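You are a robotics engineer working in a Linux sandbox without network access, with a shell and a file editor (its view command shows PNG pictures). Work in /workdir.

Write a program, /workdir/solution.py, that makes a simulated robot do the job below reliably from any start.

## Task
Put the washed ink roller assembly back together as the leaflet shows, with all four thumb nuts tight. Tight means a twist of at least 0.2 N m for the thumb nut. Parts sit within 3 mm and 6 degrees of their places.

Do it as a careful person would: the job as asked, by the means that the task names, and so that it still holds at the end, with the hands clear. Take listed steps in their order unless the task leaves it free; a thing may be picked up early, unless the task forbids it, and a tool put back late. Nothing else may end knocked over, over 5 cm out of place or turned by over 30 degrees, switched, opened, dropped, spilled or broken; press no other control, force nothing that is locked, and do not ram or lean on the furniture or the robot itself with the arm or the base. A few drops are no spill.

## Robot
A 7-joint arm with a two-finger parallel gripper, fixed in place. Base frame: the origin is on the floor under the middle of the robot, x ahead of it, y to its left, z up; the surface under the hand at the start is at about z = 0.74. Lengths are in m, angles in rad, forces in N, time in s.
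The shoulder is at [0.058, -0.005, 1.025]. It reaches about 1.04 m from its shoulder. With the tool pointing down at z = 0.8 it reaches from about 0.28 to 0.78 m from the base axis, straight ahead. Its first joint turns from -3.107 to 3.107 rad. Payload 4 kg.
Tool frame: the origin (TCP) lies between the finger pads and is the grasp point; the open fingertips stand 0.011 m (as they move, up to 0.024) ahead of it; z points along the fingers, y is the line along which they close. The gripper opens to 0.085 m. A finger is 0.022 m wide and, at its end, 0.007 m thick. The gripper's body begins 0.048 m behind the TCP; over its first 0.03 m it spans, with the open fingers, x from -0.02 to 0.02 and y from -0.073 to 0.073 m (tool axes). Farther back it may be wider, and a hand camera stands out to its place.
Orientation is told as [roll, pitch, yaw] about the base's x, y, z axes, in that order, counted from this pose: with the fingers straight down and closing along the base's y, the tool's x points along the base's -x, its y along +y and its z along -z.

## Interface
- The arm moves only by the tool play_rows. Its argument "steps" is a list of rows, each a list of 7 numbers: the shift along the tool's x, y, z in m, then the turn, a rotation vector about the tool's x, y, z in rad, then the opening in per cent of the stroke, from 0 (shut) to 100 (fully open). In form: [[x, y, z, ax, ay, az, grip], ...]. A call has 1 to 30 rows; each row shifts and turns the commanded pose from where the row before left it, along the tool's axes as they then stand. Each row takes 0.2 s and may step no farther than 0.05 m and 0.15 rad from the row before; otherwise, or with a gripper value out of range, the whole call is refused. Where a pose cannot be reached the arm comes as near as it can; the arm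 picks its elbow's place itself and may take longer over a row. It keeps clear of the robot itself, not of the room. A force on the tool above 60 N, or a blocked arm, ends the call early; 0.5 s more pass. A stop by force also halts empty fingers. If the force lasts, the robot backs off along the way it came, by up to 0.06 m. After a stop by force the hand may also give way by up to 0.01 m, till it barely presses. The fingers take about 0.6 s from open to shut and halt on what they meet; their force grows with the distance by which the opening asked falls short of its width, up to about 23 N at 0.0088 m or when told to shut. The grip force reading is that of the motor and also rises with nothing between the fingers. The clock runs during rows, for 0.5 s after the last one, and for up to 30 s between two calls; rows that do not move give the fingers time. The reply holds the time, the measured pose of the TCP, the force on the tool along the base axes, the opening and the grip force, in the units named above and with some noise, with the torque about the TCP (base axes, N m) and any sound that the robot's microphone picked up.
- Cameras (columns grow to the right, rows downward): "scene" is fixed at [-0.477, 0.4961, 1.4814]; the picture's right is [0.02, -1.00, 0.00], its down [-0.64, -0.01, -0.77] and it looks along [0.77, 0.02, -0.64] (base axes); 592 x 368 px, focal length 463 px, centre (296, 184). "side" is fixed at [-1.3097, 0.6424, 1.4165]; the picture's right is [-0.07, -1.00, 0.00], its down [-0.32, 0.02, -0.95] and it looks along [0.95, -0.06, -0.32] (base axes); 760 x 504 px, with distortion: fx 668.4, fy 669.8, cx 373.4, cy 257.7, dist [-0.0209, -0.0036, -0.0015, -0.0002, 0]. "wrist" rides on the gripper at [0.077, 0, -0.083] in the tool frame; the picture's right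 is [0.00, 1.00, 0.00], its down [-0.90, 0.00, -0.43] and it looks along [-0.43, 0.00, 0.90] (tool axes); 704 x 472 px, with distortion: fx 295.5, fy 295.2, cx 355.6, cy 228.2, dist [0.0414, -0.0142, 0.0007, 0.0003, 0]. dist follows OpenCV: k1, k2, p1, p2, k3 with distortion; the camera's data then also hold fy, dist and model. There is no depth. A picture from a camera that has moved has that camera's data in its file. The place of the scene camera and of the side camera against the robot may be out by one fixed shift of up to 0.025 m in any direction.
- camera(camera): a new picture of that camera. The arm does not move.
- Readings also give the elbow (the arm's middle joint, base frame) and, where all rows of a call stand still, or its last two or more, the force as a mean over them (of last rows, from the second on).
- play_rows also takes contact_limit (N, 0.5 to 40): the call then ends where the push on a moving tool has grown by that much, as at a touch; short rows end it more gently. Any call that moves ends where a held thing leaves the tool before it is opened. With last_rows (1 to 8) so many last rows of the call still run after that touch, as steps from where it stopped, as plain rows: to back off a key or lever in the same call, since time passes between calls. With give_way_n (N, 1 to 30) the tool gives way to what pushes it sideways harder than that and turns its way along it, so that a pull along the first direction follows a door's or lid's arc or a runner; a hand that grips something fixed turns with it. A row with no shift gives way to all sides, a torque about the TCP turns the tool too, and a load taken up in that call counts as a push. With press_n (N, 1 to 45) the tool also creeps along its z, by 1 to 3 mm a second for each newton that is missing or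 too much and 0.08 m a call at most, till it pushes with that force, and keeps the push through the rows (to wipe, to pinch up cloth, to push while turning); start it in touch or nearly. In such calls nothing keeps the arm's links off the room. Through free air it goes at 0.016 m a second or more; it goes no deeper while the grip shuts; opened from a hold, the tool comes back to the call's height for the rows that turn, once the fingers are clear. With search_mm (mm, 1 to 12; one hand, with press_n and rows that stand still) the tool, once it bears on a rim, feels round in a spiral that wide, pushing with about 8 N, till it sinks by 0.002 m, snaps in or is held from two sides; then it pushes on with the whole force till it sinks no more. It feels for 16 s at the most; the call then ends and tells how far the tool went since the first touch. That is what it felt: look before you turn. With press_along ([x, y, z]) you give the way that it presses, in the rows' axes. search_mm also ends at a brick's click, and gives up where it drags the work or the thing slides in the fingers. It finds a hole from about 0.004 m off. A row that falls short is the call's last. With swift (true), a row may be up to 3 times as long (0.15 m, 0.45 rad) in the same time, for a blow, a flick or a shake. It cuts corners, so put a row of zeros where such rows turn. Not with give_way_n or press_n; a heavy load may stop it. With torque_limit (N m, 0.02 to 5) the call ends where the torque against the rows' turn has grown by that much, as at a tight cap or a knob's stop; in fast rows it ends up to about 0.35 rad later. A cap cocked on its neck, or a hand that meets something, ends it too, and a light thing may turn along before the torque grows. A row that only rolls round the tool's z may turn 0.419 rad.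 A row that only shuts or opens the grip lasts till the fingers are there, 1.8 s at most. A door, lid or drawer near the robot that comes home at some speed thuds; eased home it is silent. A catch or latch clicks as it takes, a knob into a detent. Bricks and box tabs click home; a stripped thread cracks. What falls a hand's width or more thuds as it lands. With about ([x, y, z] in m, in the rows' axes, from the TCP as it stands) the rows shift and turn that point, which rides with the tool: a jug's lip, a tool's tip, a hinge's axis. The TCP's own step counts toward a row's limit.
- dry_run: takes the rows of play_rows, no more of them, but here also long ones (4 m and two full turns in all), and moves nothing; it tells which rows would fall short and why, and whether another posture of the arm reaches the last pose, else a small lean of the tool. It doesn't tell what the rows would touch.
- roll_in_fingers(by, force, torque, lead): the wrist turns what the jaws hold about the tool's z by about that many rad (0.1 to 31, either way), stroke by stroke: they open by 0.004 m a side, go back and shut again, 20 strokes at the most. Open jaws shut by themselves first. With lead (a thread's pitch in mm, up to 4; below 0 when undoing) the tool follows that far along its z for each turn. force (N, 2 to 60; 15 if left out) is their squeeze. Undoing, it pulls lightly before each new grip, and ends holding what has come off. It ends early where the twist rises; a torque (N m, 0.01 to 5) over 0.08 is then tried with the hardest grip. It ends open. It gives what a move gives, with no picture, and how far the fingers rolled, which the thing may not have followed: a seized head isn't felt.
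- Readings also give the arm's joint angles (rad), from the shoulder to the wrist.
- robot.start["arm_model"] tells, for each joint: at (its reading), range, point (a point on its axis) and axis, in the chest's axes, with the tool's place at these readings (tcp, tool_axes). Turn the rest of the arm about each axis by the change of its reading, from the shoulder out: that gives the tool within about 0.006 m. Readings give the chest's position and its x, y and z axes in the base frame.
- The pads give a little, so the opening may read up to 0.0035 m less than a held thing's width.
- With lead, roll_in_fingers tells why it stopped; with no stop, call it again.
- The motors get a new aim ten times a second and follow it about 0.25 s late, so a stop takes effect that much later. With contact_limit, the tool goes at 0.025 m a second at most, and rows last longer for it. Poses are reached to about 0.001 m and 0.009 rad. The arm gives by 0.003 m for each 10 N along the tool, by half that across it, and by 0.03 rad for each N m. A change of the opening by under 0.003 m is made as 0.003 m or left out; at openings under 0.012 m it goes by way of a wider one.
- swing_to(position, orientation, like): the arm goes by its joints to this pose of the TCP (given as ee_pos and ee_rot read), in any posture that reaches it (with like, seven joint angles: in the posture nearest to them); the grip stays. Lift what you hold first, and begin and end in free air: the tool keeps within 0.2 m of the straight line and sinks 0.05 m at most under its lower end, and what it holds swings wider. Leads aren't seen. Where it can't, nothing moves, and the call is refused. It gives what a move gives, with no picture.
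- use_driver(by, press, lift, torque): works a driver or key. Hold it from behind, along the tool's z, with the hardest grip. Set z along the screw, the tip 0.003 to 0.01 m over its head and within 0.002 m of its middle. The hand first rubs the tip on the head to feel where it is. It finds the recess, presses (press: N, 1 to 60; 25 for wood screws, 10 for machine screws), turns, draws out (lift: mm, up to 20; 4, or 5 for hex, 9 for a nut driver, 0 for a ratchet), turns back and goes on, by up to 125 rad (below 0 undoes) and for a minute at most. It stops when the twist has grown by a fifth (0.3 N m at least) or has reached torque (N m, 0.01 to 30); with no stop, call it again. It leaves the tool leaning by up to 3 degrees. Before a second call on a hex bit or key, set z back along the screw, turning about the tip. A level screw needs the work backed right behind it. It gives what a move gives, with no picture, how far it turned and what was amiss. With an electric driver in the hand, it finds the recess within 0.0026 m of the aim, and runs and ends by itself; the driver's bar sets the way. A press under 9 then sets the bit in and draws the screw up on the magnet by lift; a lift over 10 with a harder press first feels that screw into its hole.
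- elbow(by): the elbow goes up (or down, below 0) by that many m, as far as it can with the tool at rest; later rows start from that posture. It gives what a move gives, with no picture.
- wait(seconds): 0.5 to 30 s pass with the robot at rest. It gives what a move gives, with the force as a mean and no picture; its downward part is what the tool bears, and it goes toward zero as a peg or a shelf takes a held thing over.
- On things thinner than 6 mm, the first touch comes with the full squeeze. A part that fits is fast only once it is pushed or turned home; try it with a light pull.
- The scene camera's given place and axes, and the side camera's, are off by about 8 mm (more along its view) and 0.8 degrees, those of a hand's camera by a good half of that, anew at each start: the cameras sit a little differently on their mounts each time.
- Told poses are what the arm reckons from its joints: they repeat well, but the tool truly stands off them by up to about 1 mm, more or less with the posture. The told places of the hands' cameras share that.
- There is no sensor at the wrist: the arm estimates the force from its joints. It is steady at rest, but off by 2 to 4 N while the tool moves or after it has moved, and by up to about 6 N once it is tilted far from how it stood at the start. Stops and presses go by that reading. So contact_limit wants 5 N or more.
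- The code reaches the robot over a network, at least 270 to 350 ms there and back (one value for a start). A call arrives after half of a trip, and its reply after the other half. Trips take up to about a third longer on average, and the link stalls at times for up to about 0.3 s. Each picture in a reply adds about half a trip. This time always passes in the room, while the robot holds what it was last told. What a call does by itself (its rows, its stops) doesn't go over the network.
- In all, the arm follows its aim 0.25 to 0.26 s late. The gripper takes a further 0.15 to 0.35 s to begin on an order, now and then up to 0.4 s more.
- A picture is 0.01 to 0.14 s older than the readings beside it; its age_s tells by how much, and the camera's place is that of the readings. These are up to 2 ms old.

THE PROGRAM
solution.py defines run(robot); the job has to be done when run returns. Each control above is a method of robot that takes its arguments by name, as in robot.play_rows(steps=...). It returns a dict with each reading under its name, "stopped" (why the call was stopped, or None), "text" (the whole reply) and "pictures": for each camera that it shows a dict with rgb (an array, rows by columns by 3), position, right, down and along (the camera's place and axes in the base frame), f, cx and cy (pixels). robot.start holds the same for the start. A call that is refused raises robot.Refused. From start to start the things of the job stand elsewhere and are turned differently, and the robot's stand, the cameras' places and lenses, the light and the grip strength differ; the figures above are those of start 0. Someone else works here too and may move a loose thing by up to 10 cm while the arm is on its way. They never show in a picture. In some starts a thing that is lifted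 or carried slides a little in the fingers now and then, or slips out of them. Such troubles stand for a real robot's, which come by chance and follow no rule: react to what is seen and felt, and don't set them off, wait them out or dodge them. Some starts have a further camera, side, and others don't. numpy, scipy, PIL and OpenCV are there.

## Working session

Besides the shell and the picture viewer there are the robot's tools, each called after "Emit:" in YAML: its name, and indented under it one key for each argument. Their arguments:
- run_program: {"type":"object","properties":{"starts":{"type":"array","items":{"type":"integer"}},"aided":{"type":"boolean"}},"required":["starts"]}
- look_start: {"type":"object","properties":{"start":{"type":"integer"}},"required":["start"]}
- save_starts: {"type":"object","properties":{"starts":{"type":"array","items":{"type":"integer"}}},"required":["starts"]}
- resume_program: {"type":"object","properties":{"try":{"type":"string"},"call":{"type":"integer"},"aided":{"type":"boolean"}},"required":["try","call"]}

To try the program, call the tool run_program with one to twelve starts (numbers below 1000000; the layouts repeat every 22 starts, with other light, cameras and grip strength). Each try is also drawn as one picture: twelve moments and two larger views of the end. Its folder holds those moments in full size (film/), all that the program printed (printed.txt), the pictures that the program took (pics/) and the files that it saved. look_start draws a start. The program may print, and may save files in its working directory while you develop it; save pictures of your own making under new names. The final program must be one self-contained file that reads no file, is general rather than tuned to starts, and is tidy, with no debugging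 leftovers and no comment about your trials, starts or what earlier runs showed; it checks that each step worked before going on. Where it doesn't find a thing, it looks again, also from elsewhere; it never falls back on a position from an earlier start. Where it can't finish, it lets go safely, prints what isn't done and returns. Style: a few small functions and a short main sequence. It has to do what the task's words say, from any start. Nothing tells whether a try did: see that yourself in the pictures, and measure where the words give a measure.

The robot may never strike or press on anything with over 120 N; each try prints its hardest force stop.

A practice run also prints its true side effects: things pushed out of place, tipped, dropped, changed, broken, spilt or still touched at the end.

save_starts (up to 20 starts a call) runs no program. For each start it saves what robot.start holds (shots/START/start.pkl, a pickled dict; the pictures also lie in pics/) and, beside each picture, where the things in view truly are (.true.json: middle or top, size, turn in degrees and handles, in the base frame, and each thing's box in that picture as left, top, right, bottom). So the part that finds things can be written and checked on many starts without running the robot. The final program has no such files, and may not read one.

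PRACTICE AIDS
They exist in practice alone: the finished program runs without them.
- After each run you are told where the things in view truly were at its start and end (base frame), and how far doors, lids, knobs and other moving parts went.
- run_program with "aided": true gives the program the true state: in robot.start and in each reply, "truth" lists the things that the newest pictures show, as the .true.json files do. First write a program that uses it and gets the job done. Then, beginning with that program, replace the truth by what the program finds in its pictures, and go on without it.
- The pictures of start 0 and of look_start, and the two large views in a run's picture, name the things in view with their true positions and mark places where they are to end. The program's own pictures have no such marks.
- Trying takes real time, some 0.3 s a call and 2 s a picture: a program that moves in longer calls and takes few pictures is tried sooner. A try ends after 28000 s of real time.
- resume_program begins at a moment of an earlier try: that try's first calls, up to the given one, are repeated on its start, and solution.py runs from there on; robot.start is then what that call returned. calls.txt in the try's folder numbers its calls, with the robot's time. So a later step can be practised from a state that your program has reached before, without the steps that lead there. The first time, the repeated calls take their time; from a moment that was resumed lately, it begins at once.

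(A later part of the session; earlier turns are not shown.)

```bash
cd /workdir; cat src/d_motion.py src/e_bench.py
```

```text
# ---------------------------------------------------------------- moving

def polar(tool):
    """A tool pose as radius, azimuth, height, two parts of its lean, and the wrist's roll."""
    x, y, _ = tool[:3, 3] - SHOULDER
    azimuth = np.arctan2(y, x)
    turn = spin(2, -azimuth)[:3, :3] @ tool[:3, :3] @ FINGERS_DOWN
    lean = unit(np.cross(UP, turn[:, 2])) * angle_between(UP, turn[:, 2])
    level = pose(turn=-lean)[:3, :3] @ turn
    return np.array([np.hypot(x, y), azimuth, tool[2, 3], *lean[:2], np.arctan2(-level[1, 0], -level[0, 0])])


def from_polar(radius, azimuth, height, lean_x, lean_y, roll):
    return (pose(SHOULDER * (1, 1, 0), (0, 0, azimuth)) @ pose((radius, 0, height), (lean_x, lean_y, 0))
            @ spin(2, roll - np.pi) @ pose(turn=FINGERS_DOWN))


def lean_of(tool):
    return angle_between(tool[:3, 2], -UP)


def wrist_of(tool):
    return tool[:3, 3] - WRIST_TO_TCP * tool[:3, 2] - SHOULDER


def reachable(tool):
    """Whether the arm reaches a pose clear of its mast and its stops, with the elbow up and the wrist bent down."""
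    wrist = wrist_of(tool)
    span, radius = np.linalg.norm(wrist), np.hypot(*wrist[:2])
    if span > LONGEST_REACH or radius + 2 * min(wrist[0], 0) < 0.24:
        return False
    slope = np.arctan2(wrist[2], radius) - np.arccos((FOREARM ** 2 + span ** 2 - UPPER_ARM ** 2) / (2 * FOREARM * span))
    forearm, under = (np.r_[unit(wrist[:2]) * np.cos(angle), np.sin(angle)] for angle in (slope, slope - np.pi / 2))
    return (under @ tool[:3, 2] > 0.28 and angle_between(forearm, tool[:3, 2]) < 2.0
            and abs(polar(tool)[5]) < 2.75 - lean_of(tool))


def over_table(tool, opening):
    """How high the lowest part of the hand is over the plane z = 0."""
    return apply(tool, hand_shape(round(opening / MM), True).points)[:, 2].min()


def gap(shape, place, things):
    """The least distance from a shape to any of the things, up to 3 cm."""
    points, least = apply(place, shape.points), 0.03
    for thing in things:
        bulk = thing.kind.bulk
        near = points[np.linalg.norm(points - thing.pose[:3, 3], axis=1) < bulk.size + 0.03]
        if len(near):
            least = min(least, bulk.distance(apply(inv(thing.pose), near)).min(),
                        shape.distance(apply(inv(place) @ thing.pose, bulk.points)).min())
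    return least


def line(start, goal, step):
    """Poses on the straight way to a goal, at most a step apart."""
    shift, turn = goal[:3, 3] - start[:3, 3], rotvec(inv(start) @ goal)
    count = int(max(np.linalg.norm(shift) / step, np.linalg.norm(turn) / 0.1)) + 1
    return [pose(shift * share) @ start @ pose(turn=turn * share) for share in np.arange(1, count + 1) / count]


def arc(start, goal):
    """Poses on the way round the shoulder between two polar poses, drawn in where it is too far."""
    change = goal - start
    length = np.linalg.norm(change[:3] * (1, max(start[0], goal[0]), 1))
    turn = np.linalg.norm(change[3:5]) + abs(change[1] + change[5]) + 0.3 * abs(change[1])
    count = int(max(length / 0.035, turn / 0.125)) + 1
    poses = []
    for share in np.arange(1, count + 1) / count:
        point = start + change * share
        while np.linalg.norm(wrist_of(from_polar(*point))) > LONGEST_REACH + 3 * MM:
            point[0] -= 2 * MM
        poses.append(from_polar(*point))
    return poses


def routes(start, goal, lowest):
    """Ways up, across and down between two polar poses, the lowest and most direct first."""
    for height, radius in product(lowest + np.arange(0, 0.22, 0.03), (1.0, 0.58, 0.45)):
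        ends = [np.r_[end[:2], max(end[2], height), end[3:]] for end in (start, goal)]
        inner = [np.r_[min(end[0], radius), end[1:]] for end in ends]
        corners = [start, ends[0], *inner, ends[1], goal]
        legs = [arc(a, b) for a, b in zip(corners, corners[1:]) if not np.allclose(a, b)]
        yield [tool for leg in legs for tool in leg + leg[-1:]][:-1] or [from_polar(*goal)]


class Arm:
    """The robot's calls, with poses given in the base frame."""

    def __init__(self, robot):
        self.robot, self.reading = robot, robot.start
        self.aim = STROKE       # the opening that the next rows ask for

    @property
    def tool(self):
        turn = Rotation.from_euler('xyz', self.reading['ee_rot']).as_matrix()
        return pose(self.reading['ee_pos'], turn @ FINGERS_DOWN)

    @property
    def opening(self):
        return self.reading['opening']

    @property
    def stance(self):
        """The tool's polar pose, with the roll counted as the last joint counts it."""
        stance = polar(self.tool)
        stance[5] += 2 * np.pi * round((self.reading['joint angles'][6] - stance[5]) / (2 * np.pi))
        return stance

    def call(self, name, **arguments):
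        """Make a call that moves, and tell why it stopped if it did."""
        try:
            self.reading = getattr(self.robot, name)(**arguments)
        except self.robot.Refused as refusal:
            raise Trouble(f'{name} was refused: {refusal}') from None
        return self.reading['stopped']

    def play(self, poses, start=None, **options):
        """Go through the poses, and tell why the arm stopped short if it did.

        `start` is the pose last asked for, where a fixed thing in the fingers pulls the hand off it.
        """
        steps = [inv(a) @ b for a, b in zip([self.tool if start is None else start] + poses, poses)]
        grip = min(100 * self.aim / STROKE, 100)
        rows = [[float(value) for value in (*step[:3, 3], *rotvec(step), grip)] for step in steps]
        for first in range(0, len(rows), 30):
            stopped = self.call('play_rows', steps=rows[first:first + 30], **options)
            if stopped:
                return stopped
        return None

    def feel(self, *goals, gentle=8 * MM):
        """Go by straight ways until something is touched, slowly at the end; tell how far too high it ended."""
        last = ([self.tool] + list(goals))[-2]
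        slow = pose(unit(last[:3, 3] - goals[-1][:3, 3]) * min(gentle, apart(last, goals[-1]))) @ goals[-1]
        corners = [self.tool, *goals[:-1], slow]
        poses = [tool for a, b in zip(corners, corners[1:]) for tool in line(a, b, 0.03)]
        self.play(poses + line(slow, goals[-1], 2 * MM), contact_limit=7)
        return self.tool[2, 3] - goals[-1][2, 3]

    def go(self, goal, step=0.015):
        return self.play(line(self.tool, goal, step))

    def jaws(self, opening):
        self.aim = opening
        self.play([self.tool])

    def straighten(self):
        """Take up the posture with the elbow up and the wrist's roll near its middle, if there is a way to it."""
        azimuth = np.clip(self.stance[1], -1.3, 1.3)
        tool = from_polar(0.45, azimuth, 1.1, 0, 0, 1.57)
        angles = Rotation.from_matrix(tool[:3, :3] @ FINGERS_DOWN).as_euler('xyz')
        with suppress(Trouble):
            self.call('swing_to', position=tool[:3, 3].tolist(), orientation=angles.tolist(),
                      like=[float(azimuth), 0.3, 0, 1.4, 0, 1.4, 1.57])


# ---------------------------------------------------------------- knowing where things are

FREE = [4 * MM] * 3 + [0.2] * 3     # the slack of a thing that need not lie level


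def best(pairs):
    return max(pairs, key=lambda pair: pair[0], default=(0.0, None))


def refit(kind, place, views, others, reaches=(6, 4, 3, 2, 1.5), slack=None):
    """The match and pose of a thing near this pose; with no slack given, it keeps its height and tilt."""
    if slack is None:
        slack = np.r_[~upright_axis(place) * 3 * MM, upright_axis(place) * 0.1]
    place = fit(kind.shape, place, views, slack, others, reaches)
    return match(kind, place, views, others), place


class Bench:
    """What is known of the things on the table, and the looks and moves that go by it."""

    def __init__(self, robot):
        self.arm = Arm(robot)
        self.things = []
        self.level = TABLE_Z
        self.mount = Mount(robot.start['pictures']['wrist'], self.arm.tool)
        self.table = None       # the sides of the part of the table that is known
        self.held = None        # the thing in the fingers
        self.hold = None        # its pose in the tool frame
        self.lost = None        # a thing that has to be found again
        scene = robot.start['pictures']['scene']
        along = np.array(scene['along'])
        spot = scene['position'] + along * (TABLE_Z - scene['position'][2]) / along[2] - SHOULDER
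        self.azimuth = np.arctan2(spot[1], spot[0])     # where the scene camera looks

    @property
    def frame(self):
        return next(thing for thing in self.things if thing.kind is FRAME)

    @property
    def middle(self):
        return from_polar(0.56, self.azimuth, self.level, 0, 0, 0)[:3, 3]

    def loose(self, *kinds):
        return [thing for thing in self.things if thing.kind in kinds and thing.seat is None]

    def missing(self, kind):
        return kind.count - sum(thing.kind is kind for thing in self.things)

    def in_seat(self, kind, seat):
        return next((thing for thing in self.things
                     if thing.kind is kind and thing.seat is not None and apart(thing.seat, seat) < 0.01), None)

    def besides(self, *left_out):
        return [thing for thing in self.things if thing not in left_out]

    def room(self, tool, opening, *left_out, hold=None):
        """The least distance from the hand, and from what it holds, to the things and the table."""
        things = self.besides(self.held, *left_out)
        least = min(gap(hand_shape(round(opening / MM), True), tool, things),
                    over_table(tool, opening) - self.level + 4 * MM)
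        return least if hold is None else min(least, gap(self.held.kind.bulk, tool @ hold, things))

    def is_free(self, kind, place, margin, *left_out):
        """Whether a thing at this pose would keep a margin to all others, a roller's rack aside."""
        others = self.besides(*left_out, *(self.loose(RACK) if kind in ROLLERS else ()))
        middle = apply(place, kind.bulk.middle[None])
        return gap(kind.bulk, place, others) > margin and all(
            other.kind.bulk.distance(apply(inv(other.pose), middle))[0] > 0 for other in others)

    def clear_height(self, tool):
        """The TCP's height at which the hand, turned like this, and what it holds pass over the frame."""
        points = hand_shape(round(self.arm.aim / MM)).points
        if self.held is not None:
            points = np.r_[points, apply(self.hold, self.held.kind.bulk.points)]
        return self.level + CLEAR - (points @ tool[2, :3]).min()

    def rise(self):
        tool = self.arm.tool
        if tool[2, 3] < self.clear_height(tool):
            self.arm.go(raised(tool, self.clear_height(tool) - tool[2, 3]))
            self.check_hold()

    def move(self, goal):
        """Take the tool straight up, then on a way that is clear of everything to a pose."""
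        arm, start = self.arm, self.arm.tool
        opening = max(arm.opening, arm.aim)
        margin = min(0.012, 0.7 * max(min(self.room(end, opening, hold=self.hold) for end in (start, goal)), 0) - MM)
        for poses in routes(arm.stance, polar(goal), self.clear_height(goal)):
            aside = (tool for tool in poses if not np.allclose(tool[:2], start[:2], atol=1e-4))
            if all(self.room(tool, opening, hold=self.hold) > margin for tool in aside):
                stopped = arm.play(poses)
                self.check_hold()
                if apart(arm.tool, goal) > 0.015:
                    arm.call('elbow', by=0.3)
                    raise Trouble(f'the arm stopped on its way: {stopped}')
                return
        raise Trouble('no clear way for the hand')

    def check_hold(self):
        """Keep the held thing's pose up to date, and notice when it has left the fingers."""
        if self.held is None:
            return
        self.held.pose = self.arm.tool @ self.hold
        gone = 'left the' in (self.arm.reading['stopped'] or '')
        if gone or self.arm.opening < width_of(self.held.kind, self.hold) - 5 * MM:
            lost, self.held, self.hold = self.held, None, None
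            self.lose(lost, 'slipped out of the fingers')

    def forget(self, thing):
        """Have a thing looked for again; a roller may have gone with its rack and the other rollers."""
        self.things = self.besides(thing, *(self.loose(RACK, *ROLLERS) if thing.kind in ROLLERS else ()))
        self.lost = thing

    def lose(self, thing, how):
        self.forget(thing)
        raise Trouble(f'the {thing.kind.name} {how}')

    def view(self):
        """A new view. The pads hide none of a flat-sided thing that they hold, but some of a nut's knurl."""
        picture = self.arm.robot.camera(camera='wrist')['pictures']['wrist']
        wider = 0 if self.held is None else -2 * MM if self.held.kind is NUT else 4 * MM
        return View(picture, self.mount, self.arm.opening + wider)

    def look_at(self, point, distance, rolls):
        """Views of a point with the wrist rolled each of these ways, as far as there is room."""
        azimuth = np.arctan2(point[1], point[0] - SHOULDER[0])
        for roll in rolls:
            turns = [from_polar(0, azimuth, 0, 0, -lean * DEG, roll) for lean in (0, 10, 20, 30, 40)]
            tools = (pose(point - apply(turn, CAMERA_PLACE + (distance + more) * CAMERA_AXIS)) @ turn
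                     for turn, more in product(turns, (0, 0.03, 0.06)))
            tool = next((tool for tool in tools if reachable(tool) and self.room(tool, STROKE) > 0.02), None)
            if tool is not None:
                self.move(tool)
                yield self.view()

    def scan(self, radius, roll):
        """Views along an arc over the table."""
        views = []
        self.arm.aim = STROKE
        for offset in (-52, -32, -12, 8, 28, 48)[::1 if self.arm.stance[1] < self.azimuth else -1]:
            self.move(from_polar(radius, self.azimuth + offset * DEG, 1.04, 0, 0, roll))
            views.append(self.view())
        return views

    def notches(self, kind):
        """The places that the rack has for a thing of this kind."""
        return [rack.pose @ seat_at(0, y, NOTCH_Z) for rack in self.loose(RACK) for y in NOTCHES_Y if kind in ROLLERS]

    def find(self, kind, views, middle, half, lies, least=LIKELY, rungs=1):
        """Search a square of the table for the missing things of a kind that lie in one of these ways."""
        if self.missing(kind) == 0:
            return
        middle, count = np.r_[middle[:2], self.level], 20 if len(lies) == 1 else 40
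        guesses = sweep(kind, lies, views, middle, half, self.things, count, rungs)
        reaches = (10, 6, 4, 3, 2) if kind.cell > 3 else (4, 3, 2, 1.5)
        slack = FREE if rungs > 1 else None
        found = [refit(kind, guess, views, self.things, reaches, slack) for guess in guesses + self.notches(kind)]
        for score, place in sorted(found, key=lambda pair: -pair[0]):
            if self.missing(kind) and score > least and self.is_free(kind, place, -6 * MM):
                self.things.append(Thing(kind, place))

    def see(self, thing, view):
        """Measure a loose thing anew where it is thought to lie."""
        score, place = best(refit(thing.kind, thing.pose, [view], self.besides(thing), reaches)
                            for reaches in ((4, 3, 2, 1.5), (10, 6, 4, 3, 2, 1.5)))
        if score < SURE:
            self.lose(thing, 'is not where it was')
        thing.pose = place

    def see_held(self, view):
        """Measure how far the held thing has sunk between the pads, or else has slid and turned there."""
        kind, place, across = self.held.kind, view.tool @ self.hold, np.abs(self.hold[1, :3]) > 0.7
        sinking = np.r_[(3 * upright_axis(place) + across) * MM, 0, 0, 0]
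        sliding = np.r_[np.where(across, 1, 3) * MM, 0.1 * across]
        sunk = best(refit(kind, raised(place, -depth * MM), [view], (), slack=sinking) for depth in (0, 4, 8))
        slides = product((0, -4 * MM, 4 * MM), (0, 4 * MM), (0, -0.15, 0.15))
        slid = best(refit(kind, view.tool @ pose((x, 0, z), (0, turn, 0)) @ self.hold, [view], (), slack=sliding)
                    for x, z, turn in slides)
        self.held.pose = (slid if slid[0] > sunk[0] + 0.15 else sunk)[1]
        self.hold = inv(view.tool) @ self.held.pose

    def sits(self, thing, views):
        """Whether views show a thing down in its seat rather than above it or not at all."""
        scores = [refit(thing.kind, raised(thing.pose, height * MM), views, self.besides(thing), (2, 1.5))[0]
                  for height in (0, 5, 10, 20)]
        return scores[0] > LIKELY and np.argmax(scores) == 0

    def with_frame_at(self, place):
        """The things other than the frame, as they would be with the frame at this pose."""
        return [thing if thing.seat is None else Thing(thing.kind, place @ thing.seat)
                for thing in self.besides(self.frame)]

    def place_frame(self, place):
        self.frame.pose = place
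        for thing in self.things:
            if thing.seat is not None:
                thing.pose = place @ thing.seat

    def see_frame(self, view):
        """Measure the frame anew, and tell whether it still stands where it stood."""
        score, place = refit(FRAME, self.frame.pose, [view], self.with_frame_at(self.frame.pose))
        if score > LIKELY:
            self.place_frame(place)
        return score > LIKELY

    def find_frame(self):
        """Look for the frame from three sides, and give those views."""
        last = self.frame.pose
        self.rise()
        views = list(self.look_at(last[:3, 3], 0.34, (1.5, 0, -1.5)))
        guesses = [last, *sweep(FRAME, [pose()], views, last[:3, 3], 0.14, [], 4)]
        guesses = [guess @ spin(2, np.pi * (guess[:3, 0] @ last[:3, 0] < 0)) for guess in guesses]
        score, place = best(refit(FRAME, guess, views, self.with_frame_at(guess), (10, 6, 4, 3, 2, 1.5))
                            for guess in guesses)
        if score < LIKELY:
            raise Trouble('the frame was not found again')
        self.place_frame(place)
        return views

    def calibrate(self, views):
        """Find how the camera sits on the hand from views of the frame."""
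        slack = [5 * MM, 5 * MM, 0, 0, 0, 0.05]
        self.frame.pose = fit(FRAME.shape, self.frame.pose, views, slack, self.besides(self.frame),
                              (12, 8, 5, 3, 2, 1.5), mount_slack=[4 * MM] * 3 + [0.012] * 3)

    def touch_plate(self):
        """Measure the table's height by touching the frame's plate; tell whether the frame was there."""
        tip = tip_ahead(0.02) + PLATE_TOP * MM
        tools = [from_polar(*polar(self.frame.pose)[:2], self.level + tip, 0, 0, roll) for roll in (1.6, 0.8, 0, -0.8)]
        tool = max(tools, key=lambda tool: round(self.room(raised(tool, 0.02), 0.02), 2))
        self.arm.aim = 0.02
        self.move(raised(tool, 0.04))
        self.arm.feel(raised(tool, -0.012), gentle=0.02)
        level = self.arm.tool[2, 3] - tip
        self.rise()
        self.arm.aim = STROKE
        there = abs(level - self.level) < 0.01 and self.see_frame(self.view())
        if there:
            self.level = self.frame.pose[2, 3] = level
        return there


SCANS = ((0.56, 1.57), (0.62, -1.57), (0.5, 0.0))       # radius and wrist roll of each look over the table
ALL_ROUND = (2.2, 0.75, -0.75, -2.2)                    # wrist rolls that show a thing from all sides


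def find_leaflet(bench, views):
    """Find the leaflet, which stands behind the frame; in bright light little of its print shows."""
    middle = bench.frame.pose[:3, 3]
    bench.things = [bench.frame]
    bench.find(LEAFLET, views, middle + 0.15 * unit(middle * (1, 1, 0)), 0.2, [pose()], 0.2)


def find_frame_first(bench):
    """Look over the table until the frame and the leaflet, the two tall things, are found."""
    for radius, roll in SCANS:
        views = bench.scan(radius, roll)
        bench.things = [Thing(FRAME, *sweep(FRAME, [pose()], views, bench.middle, 0.35, [], 1))]
        bench.calibrate(views)
        find_leaflet(bench, views)
        if match(FRAME, bench.frame.pose, views) > SURE and bench.loose(LEAFLET) and bench.touch_plate():
            return views
        bench.mount.true = bench.mount.told
    raise Trouble('the frame and the leaflet were not found')


def survey(bench):
    """Find all the things, the table's height and how the camera sits."""
    bench.arm.straighten()
    views = find_frame_first(bench)
    for view in bench.look_at(bench.frame.pose[:3, 3] + 0.03 * UP, 0.27, (2.3, 1.2, 0, -1.2, -2.3)):
        views.append(view)
        bench.calibrate(views)
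    find_leaflet(bench, views)
    for kind in KINDS:
        bench.find(kind, views, bench.frame.pose[:3, 3], 0.68, [usual_lie(kind)])
    corners = np.vstack([apply(thing.pose, thing.kind.shape.points)[:, :2] for thing in bench.things])
    bench.table = ConvexHull(corners).equations


def look_closer(bench, thing):
    """Find from close views all round how a thing lies, or that it is not there after all."""
    kind, middle = thing.kind, apply(thing.pose, thing.kind.bulk.middle)
    views = list(bench.look_at(middle, 0.16 + 0.6 * kind.shape.size, ALL_ROUND))
    others = bench.things = bench.besides(thing)
    guesses = [thing.pose, *sweep(kind, kind.leanings, views, np.r_[middle[:2], bench.level], 0.02, others, 30, RUNGS)]
    score, place = best(refit(kind, guess, views, others, slack=FREE) for guess in guesses)
    place = right_way_round(kind, place, views, others)
    level = refit(kind, squared(place), views, others, slack=np.r_[FREE[:3], 0.1 * upright_axis(place)])
    if score > SURE:
        bench.things.append(Thing(kind, level[1] if level[0] > score - 0.04 else place))


def search(bench, kind, views, middle, half, lies, rungs=1):
    """Search views for the missing things of a kind, and look closer at each that they seem to show."""
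    known = bench.besides()
    bench.find(kind, views, middle, half, lies, rungs=rungs)
    for thing in bench.besides(*known):
        look_closer(bench, thing)


def find_near(bench, kind, place):
    """Look round a place: on the table first, then on and against other things."""
    spot = np.r_[place[:2, 3], bench.level]
    views = list(bench.look_at(spot, 0.28, ALL_ROUND))
    for racked in (RACK, *ROLLERS) if kind in ROLLERS else ():
        bench.find(racked, views, spot, 0.25, [usual_lie(racked)], SURE)
    search(bench, kind, views, spot, 0.16, kind.lies)
    search(bench, kind, views, spot, 0.12, kind.leanings, RUNGS)


def look_for(bench, kind):
    """Look for a thing that has gone from its place, and if none of a kind is at hand, look everywhere."""
    if bench.lost is not None:
        bench.rise()
        lost, bench.lost, bench.arm.aim = bench.lost, None, STROKE
        find_near(bench, lost.kind, lost.pose)
    for radius, roll in SCANS[::-1]:
        if not bench.loose(kind):
            search(bench, kind, bench.scan(radius, roll), bench.frame.pose[:3, 3], 0.68, [usual_lie(kind), *kind.lies])
    if not bench.loose(kind):
        find_near(bench, kind, bench.frame.pose)
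    if not bench.loose(kind):
        raise Trouble(f'no {kind.name} was found')
```

```bash
cd /workdir; cat src/f_plan.py
```

```text
# ---------------------------------------------------------------- choosing grips and places

def twins(kind, place):
    """Turns, other than end for end, that leave a thing at this pose as it was."""
    if round_from_above(kind, place):
        return [spin(2, angle * DEG) for angle in range(0, 180, 30)]
    return [spin(0, angle * DEG) for angle in ((0, -12, 12, -24, 24) if kind in ROLLERS else (0,))]


def holds(kind, place, depth):
    """Ways to hold a thing that lies like this with the fingertips so many mm deep, as its pose in the tool frame.

    The lower corner of a leaning pad goes near the thing's middle. On a toppled thing the pad also stays short of
    the far side, on which the thing may come to stand.
    """
    place = squared(place)
    points, middle = apply(place, kind.bulk.points), apply(place, kind.bulk.middle)
    lowest = max(points[:, 2].max() - depth * MM, points[:, 2].min() + 2 * MM)
    axes = [axis for axis in place[:3, int(kind is NUT):3].T if abs(axis[2]) < 0.5 and np.ptp(points @ axis) < 0.07]
    for pitch, axis, side in product(PITCHES, axes, SIDES):
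        ahead, width, way = np.cross(UP, axis * side), np.ptp(points @ axis), 1 if pitch > 0 else -1
        turn = pose(turn=np.c_[ahead, axis * side, -UP]) @ spin(1, pitch * DEG)
        shift = PAD * min(0, abs(pitch) / 45 - 1)
        if tilt_of(place) > 1 and abs(pitch) > 40:
            shift = min(shift, np.ptp(points @ ahead) / 2 - 2 * MM - 2 * PAD * np.cos(pitch * DEG))
        corner = np.r_[middle[:2], lowest] + ahead * way * shift
        hold = inv(pose(corner) @ turn @ pose((way * PAD, 0, -tip_ahead(width)))) @ place
        if hand_shape(round((width + PLAY) / MM), True).distance(apply(hold, kind.bulk.points)).min() > 2 * MM:
            yield hold


class Grip(NamedTuple):
    tool: np.ndarray
    hold: np.ndarray
    opening: float


def skewed(thing, angle):
    middle = pose(apply(thing.pose, thing.kind.bulk.middle))
    return middle @ spin(2, angle) @ inv(middle) @ thing.pose


def within_reach(tool):
    """Whether the hand can come to a pose along its fingers, and leave it upward."""
    return all(map(reachable, (tool, backed(tool, HOVER), raised(tool, 0.03))))


def grips(bench, thing, depth):
    """The grips that can take a thing: the upright and roomy ones first, then those that turn it as they shut."""
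    kind, turns, options, tight = thing.kind, twins(thing.kind, thing.pose), [], []
    skews = np.arange(-4, 5) / 4 if kind is BAR else (0,) if len(turns) > 1 else (0, -0.25, 0.25)
    for hold, twin, skew in product(holds(kind, thing.pose, depth), turns, skews):
        opening = (width_of(kind, hold) + 2 * PAD * abs(np.sin(skew))) / np.cos(skew) + PLAY
        grip = Grip(skewed(thing, skew) @ twin @ inv(hold), hold, opening)
        options.append((lean_of(grip.tool) + 2 * abs(skew) + 0.01 * abs(polar(grip.tool)[5]), skew, grip))
    for _, skew, grip in sorted(options, key=lambda option: option[0]):
        swept = (skewed(thing, skew * share) for share in (1, 0.5) if skew)
        if not within_reach(grip.tool) or not all(bench.is_free(kind, place, 2 * MM, thing) for place in swept):
            continue
        room = min(bench.room(backed(grip.tool, back), grip.opening, thing) for back in (0, 0.02, 0.04, HOVER))
        if room > 5 * MM:
            yield grip
        elif room > 1.5 * MM:
            tight.append((room, grip))
    yield from (grip for _, grip in sorted(tight, key=lambda option: -option[0]))


def seating(bench, thing, seat, hold):
    """The thing's pose in the frame at which it is best let go from this hold, or None."""
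    kind, found = thing.kind, []
    if abs(hold[1, kind.across]) < 0.9 or angle_between(hold[:3, 2], -UP) > kind.pitch * DEG:
        return None
    for end, twin in product((0, np.pi), twins(kind, seat)):
        for height in np.arange(kind.drop + 1) * MM:
            place = raised(seat, height) @ spin(2, end) @ twin
            tool = bench.frame.pose @ place @ inv(hold)
            if not (reachable(tool) and reachable(raised(tool, CLEAR - place[2, 3] - kind.bulk.points[:, 2].min()))):
                break
            if bench.room(tool, width_of(kind, hold) + PLAY, thing) > MM:
                found.append((lean_of(tool) + 20 * height + 0.01 * abs(polar(tool)[5]), place))
                break
    return min(found, key=lambda entry: entry[0])[1] if found else None


def lies_from(kind, hold):
    """The ways in which a thing that is held like this can be stood on the table, the most upright first."""
    return [lie for lie in kind.lies if over_table(lie @ inv(hold), width_of(kind, hold) + PLAY) > MM]


def regrips(bench, thing):
    """Grips for a thing and lies to put it down in: the most upright lies first, and shallow grips last."""
    kind, tilt = thing.kind, tilt_of(squared(thing.pose))
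    for depth in (DEEP if tilt > 1 else kind.depth, *(() if kind in ROLLERS else (9, 5))):
        options = {}
        for grip in grips(bench, thing, depth):
            options.setdefault(grip.hold.tobytes(), (grip, lies_from(kind, grip.hold)))
        for lie in kind.lies:
            if tilt_of(lie) < max(tilt + 0.1, 1):
                yield from [(grip, lie) for grip, lies in options.values() if any(lie is other for other in lies)][:4]


def righting_holds(kind, lie):
    """The holds by which a thing that lies like this can be stood more upright."""
    return [hold for hold in holds(kind, lie, DEEP)
            if any(tilt_of(other) < tilt_of(lie) - 0.5 for other in lies_from(kind, hold))]


def can_serve(bench, thing, place, hold):
    """Whether the hand has the reach and the room to put a thing at a place, or to take it there, with this hold."""
    tool, opening = place @ inv(hold), width_of(thing.kind, hold) + PLAY
    return within_reach(tool) and all(bench.room(backed(tool, back), opening, thing) > 3 * MM for back in (0, HOVER))


def free_spots(bench, thing):
    """Spots on the table within easy reach, the roomiest first."""
    spots = [from_polar(radius, bench.azimuth + offset * DEG, bench.level, 0, 0, 0)[:3, 3]
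             for radius, offset in product(np.arange(0.42, 0.69, 0.03), range(-66, 54, 3))]
    reach = np.linalg.norm(thing.kind.bulk.points[:, :2], axis=1).max()
    spots = np.array([spot for spot in spots if (bench.table @ np.r_[spot[:2], 1]).max() < 0.01 - 0.7 * reach])
    free = np.min([other.kind.bulk.distance(apply(inv(other.pose), spots + 5 * MM * UP))
                   for other in bench.besides(thing)], axis=0)
    merit = np.minimum(free - reach, 0.06) - 0.03 * np.linalg.norm(spots - thing.pose[:3, 3], axis=1)
    return spots[np.argsort(-merit)[:24]]


def free_place(bench, thing, hold, lie):
    """A pose in which a thing can be set down from this hold and taken again, a roller in its rack; or None."""
    kind, onward = thing.kind, righting_holds(thing.kind, lie) if tilt_of(lie) > 1 else [hold]
    places = [[pose(spot, (0, 0, yaw * DEG)) @ lie for yaw in range(0, 360, 30)] for spot in free_spots(bench, thing)]
    for turned in [[notch, notch @ spin(2, np.pi)] for notch in bench.notches(kind)] + places:
        for place in sorted(turned, key=lambda place: abs(polar(place @ inv(hold))[5])):
            if (can_serve(bench, thing, place, hold) and bench.is_free(kind, place, 0.012, thing)
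                    and any(can_serve(bench, thing, place, other) for other in onward)):
                return place
    return None


def stroke_round(bench, nut):
    """Tool poses that turn a nut on its stud clockwise: as upright a hand as gives a full stroke."""
    strokes = [[]]
    for hold in holds(NUT, nut.pose, NUT.depth):
        if lean_of(inv(hold)) < NUT.pitch * DEG and max(map(len, strokes)) < 20:
            tools = [nut.pose @ spin(2, -0.12 * step) @ inv(hold) for step in range(72)]
            runs = groupby(tools, lambda tool: reachable(tool) and reachable(raised(tool, 0.03))
                           and bench.room(tool, width_of(NUT, hold) + PLAY, nut) > 2 * MM)
            strokes += [list(run) for free, run in runs if free]
    longest = max(strokes, key=len)
    if len(longest) < 8:
        raise Trouble('there is no room to turn the nut')
    return longest[max(len(longest) - 20, 0) // 2:][:20]
```

```bash
cd /workdir; cat src/g_job.py
```

```text
# ---------------------------------------------------------------- the job

def pick(bench, thing, grip):
    """Look at a thing from close by, grip it and lift it."""
    arm, kind, before = bench.arm, thing.kind, thing.pose
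    arm.aim = grip.opening
    bench.move(backed(grip.tool, HOVER))
    bench.see(thing, bench.view())
    if apart(before, thing.pose) > 6 * MM:
        raise Trouble(f'the {kind.name} has moved')
    tool = thing.pose @ inv(before) @ grip.tool
    if arm.feel(backed(tool, HOVER - 0.015), tool) < 2 * MM:
        arm.jaws(0)
        if abs(arm.opening - width_of(kind, grip.hold) + MM) < 3.5 * MM:
            bench.held, bench.hold = thing, grip.hold.copy()
            bench.hold[[0, 2], 3] += (inv(arm.tool) @ tool)[[0, 2], 3]
            arm.go(raised(arm.tool, 0.03), 0.01)
            return bench.check_hold()
        arm.jaws(grip.opening)
    arm.go(backed(tool, HOVER))
    bench.lose(thing, 'could not be gripped')


def let_go(bench):
    bench.arm.jaws(width_of(bench.held.kind, bench.hold) + PLAY)
    bench.held = bench.hold = None


def set_down(bench, place=None):
    """Stand the held thing at a place, or at any free one, and have it looked at anew."""
    arm, thing = bench.arm, bench.held
    for lie in lies_from(thing.kind, bench.hold):
        place = free_place(bench, thing, bench.hold, lie) if place is None else place
    if place is None:
        raise Trouble(f'there is no free place for the {thing.kind.name}')
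    bench.move(raised(place, 0.03) @ inv(bench.hold))
    bench.see_held(bench.view())
    tool = place @ inv(bench.hold)
    arm.feel(raised(tool, 0.015), raised(tool, -2 * MM))
    bench.check_hold()
    let_go(bench)
    arm.go(backed(arm.tool, HOVER))
    bench.forget(thing)


def fetch(bench, things):
    """Move one of these things to where it is easier to take, and stand it more upright if that can be done."""
    for thing in things:
        for grip, lie in regrips(bench, thing):
            place = free_place(bench, thing, grip.hold, lie)
            if place is not None:
                pick(bench, thing, grip)
                return set_down(bench, place)
    bench.lose(things[0], 'cannot be reached')


def take(bench, kind, seat):
    """Get a thing of this kind into the fingers, held so that it can go into the seat."""
    for _ in range(6):
        look_for(bench, kind)
        things = sorted(bench.loose(kind), key=lambda thing: apart(thing.pose, bench.frame.pose))
        toppled = [thing for thing in things if tilt_of(thing.pose) > 0.1]
        for thing in () if toppled else things:
            for grip in grips(bench, thing, kind.depth):
                if seating(bench, thing, seat, grip.hold) is not None:
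                    return pick(bench, thing, grip)
        fetch(bench, toppled + things)
    raise Trouble(f'no {kind.name} can be held as its seat needs')


def aim_at(bench, seat):
    """Where in the frame the held thing is to be let go, and the tool's pose for that."""
    place = seating(bench, bench.held, seat, bench.hold)
    if place is None:
        raise Trouble(f'the {bench.held.kind.name} cannot reach its seat as it is held')
    return place, bench.frame.pose @ place @ inv(bench.hold)


def line_up(bench, seat):
    """Carry the held thing over its seat and measure it and the frame; tell whether it may go down from here."""
    _, tool = aim_at(bench, seat)
    bench.move(raised(tool, bench.clear_height(tool) - tool[2, 3]))
    view = bench.view()
    bench.see_held(view)
    return bench.see_frame(view) and np.abs(polar(aim_at(bench, seat)[1]) - polar(tool)).max() < 0.3


def lower(bench, seat):
    """Feel the held thing down into its seat and let it go; tell whether it went in."""
    arm, thing, kind = bench.arm, bench.held, bench.held.kind
    place, tool = aim_at(bench, seat)
    beyond = 4 * MM if np.isclose(place[2, 3], seat[2, 3]) else 0
    over, end = raised(tool, seat[2, 3] - place[2, 3] + (kind.entry + 6) * MM), raised(tool, -beyond)
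    short = arm.feel(raised(tool, arm.tool[2, 3] - tool[2, 3]), over, end, gentle=apart(over, end) - 3 * MM) - beyond
    bench.check_hold()
    if not bench.see_frame(bench.view()):
        return False
    if short > 2 * MM or kind.entry < 6:
        arm.play([arm.tool] * 3, press_n=10, search_mm=3, press_along=(-UP @ arm.tool[:3, :3]).tolist())
        bench.check_hold()
    if arm.tool[2, 3] - tool[2, 3] > max(2.5, kind.entry / 6) * MM:
        return False
    let_go(bench)
    thing.seat = pose(seat[:3, 3], place[:3, :3])
    bench.place_frame(bench.frame.pose)
    return True


def insert(bench, seat):
    """Put the held thing into its seat; where that fails, look at the frame from all sides and try again."""
    for _ in range(3):
        if line_up(bench, seat) and lower(bench, seat):
            return
        bench.find_frame()
    raise Trouble(f'the {bench.held.kind.name} did not go in')


def check(bench, thing):
    """Make sure by pictures that a thing sits in its seat."""
    bench.arm.go(raised(bench.arm.tool, 0.05))
    view = bench.view()
    if not (bench.see_frame(view) and bench.sits(thing, [view])) and not bench.sits(thing, bench.find_frame()):
        bench.lose(thing, 'does not sit in its seat')


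def turn_nut(arm, tools, stepwise):
    """Grip a nut, turn it and open; give the twist and the opening as read after each step, or at the end."""
    opening, readings = arm.aim, []
    arm.jaws(0)
    if arm.opening < 0.02:
        arm.jaws(opening)
        raise Trouble('the nut is not on its stud')
    for start, *part in zip(tools, tools[1:]) if stepwise else [tools]:
        arm.play(part, start)
        readings.append((arm.reading['moment'][2], arm.opening))
    arm.jaws(opening)
    return np.array(readings).T


def tighten(bench, nut):
    """Run a nut down its stud, stroke by stroke, until the pads ride over its knurl with twist enough."""
    arm, tools, idle = bench.arm, stroke_round(bench, nut), []
    turns = np.cumsum([0] + [np.linalg.norm(rotvec(inv(a) @ b)) for a, b in zip(tools, tools[1:])]) / (2 * np.pi)
    arm.aim = 0.026 + PLAY
    bench.move(raised(tools[0], 0.03))
    if arm.feel(tools[0]) > 2 * MM:
        raise Trouble('the fingers did not get round the nut')
    travel, top = nut.seat[2, 3] - BAR_TOP * MM, nut.seat
    for done in np.arange(0, travel / MM / THREAD_LEAD + 5, turns[-1]):
        sunk = np.minimum((done + turns) * THREAD_LEAD * MM, travel)
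        idle.append(arm.reading['moment'][2])
        twists, openings = turn_nut(arm, [raised(tool, -depth) for tool, depth in zip(tools, sunk)], sunk[0] == travel)
        nut.seat = raised(top, -sunk[-1])
        if np.ptp(openings) > 0.9 * MM and np.sort(twists)[-4:].mean() - np.median(idle) > 1.25 * TIGHT:
            return bench.place_frame(bench.frame.pose)
        back = [raised(tool, -sunk[-1]) for tool in tools[::-1]]
        arm.play(back[1:], back[0])
    raise Trouble('the nut did not come tight')


def fit_part(bench, kind, seat):
    """Do one step of the leaflet; after any trouble, go on from what is seen then."""
    for _ in range(8):
        try:
            if bench.held is not None:
                set_down(bench)
            if bench.in_seat(kind, seat) is None:
                take(bench, kind, seat)
                insert(bench, seat)
            thing = bench.in_seat(kind, seat)
            check(bench, thing)
            if kind is NUT:
                tighten(bench, thing)
                check(bench, thing)
            return
        except Trouble as trouble:
            print(f'{trouble}; trying again')
    raise Trouble(f'the {kind.name} could not be fitted')


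def leave(bench):
    """Put down what is held and take the hand away."""
    arm = bench.arm
    with suppress(Trouble):
        if bench.held is not None:
            set_down(bench)
    with suppress(Trouble):
        if bench.held is not None:
            arm.feel(raised(arm.tool, bench.level - arm.tool[2, 3]))
            let_go(bench)
        bench.move(from_polar(0.45, arm.stance[1], 1.05, 0, 0, 1.57))


def run(robot):
    bench, steps = Bench(robot), list(STEPS)
    try:
        survey(bench)
        while steps:
            fit_part(bench, *steps[0])
            steps.pop(0)
    except Trouble as trouble:
        print(f'Stopped, as {trouble}. Not fitted: {", ".join(kind.name for kind, _ in steps)}.')
    leave(bench)
```

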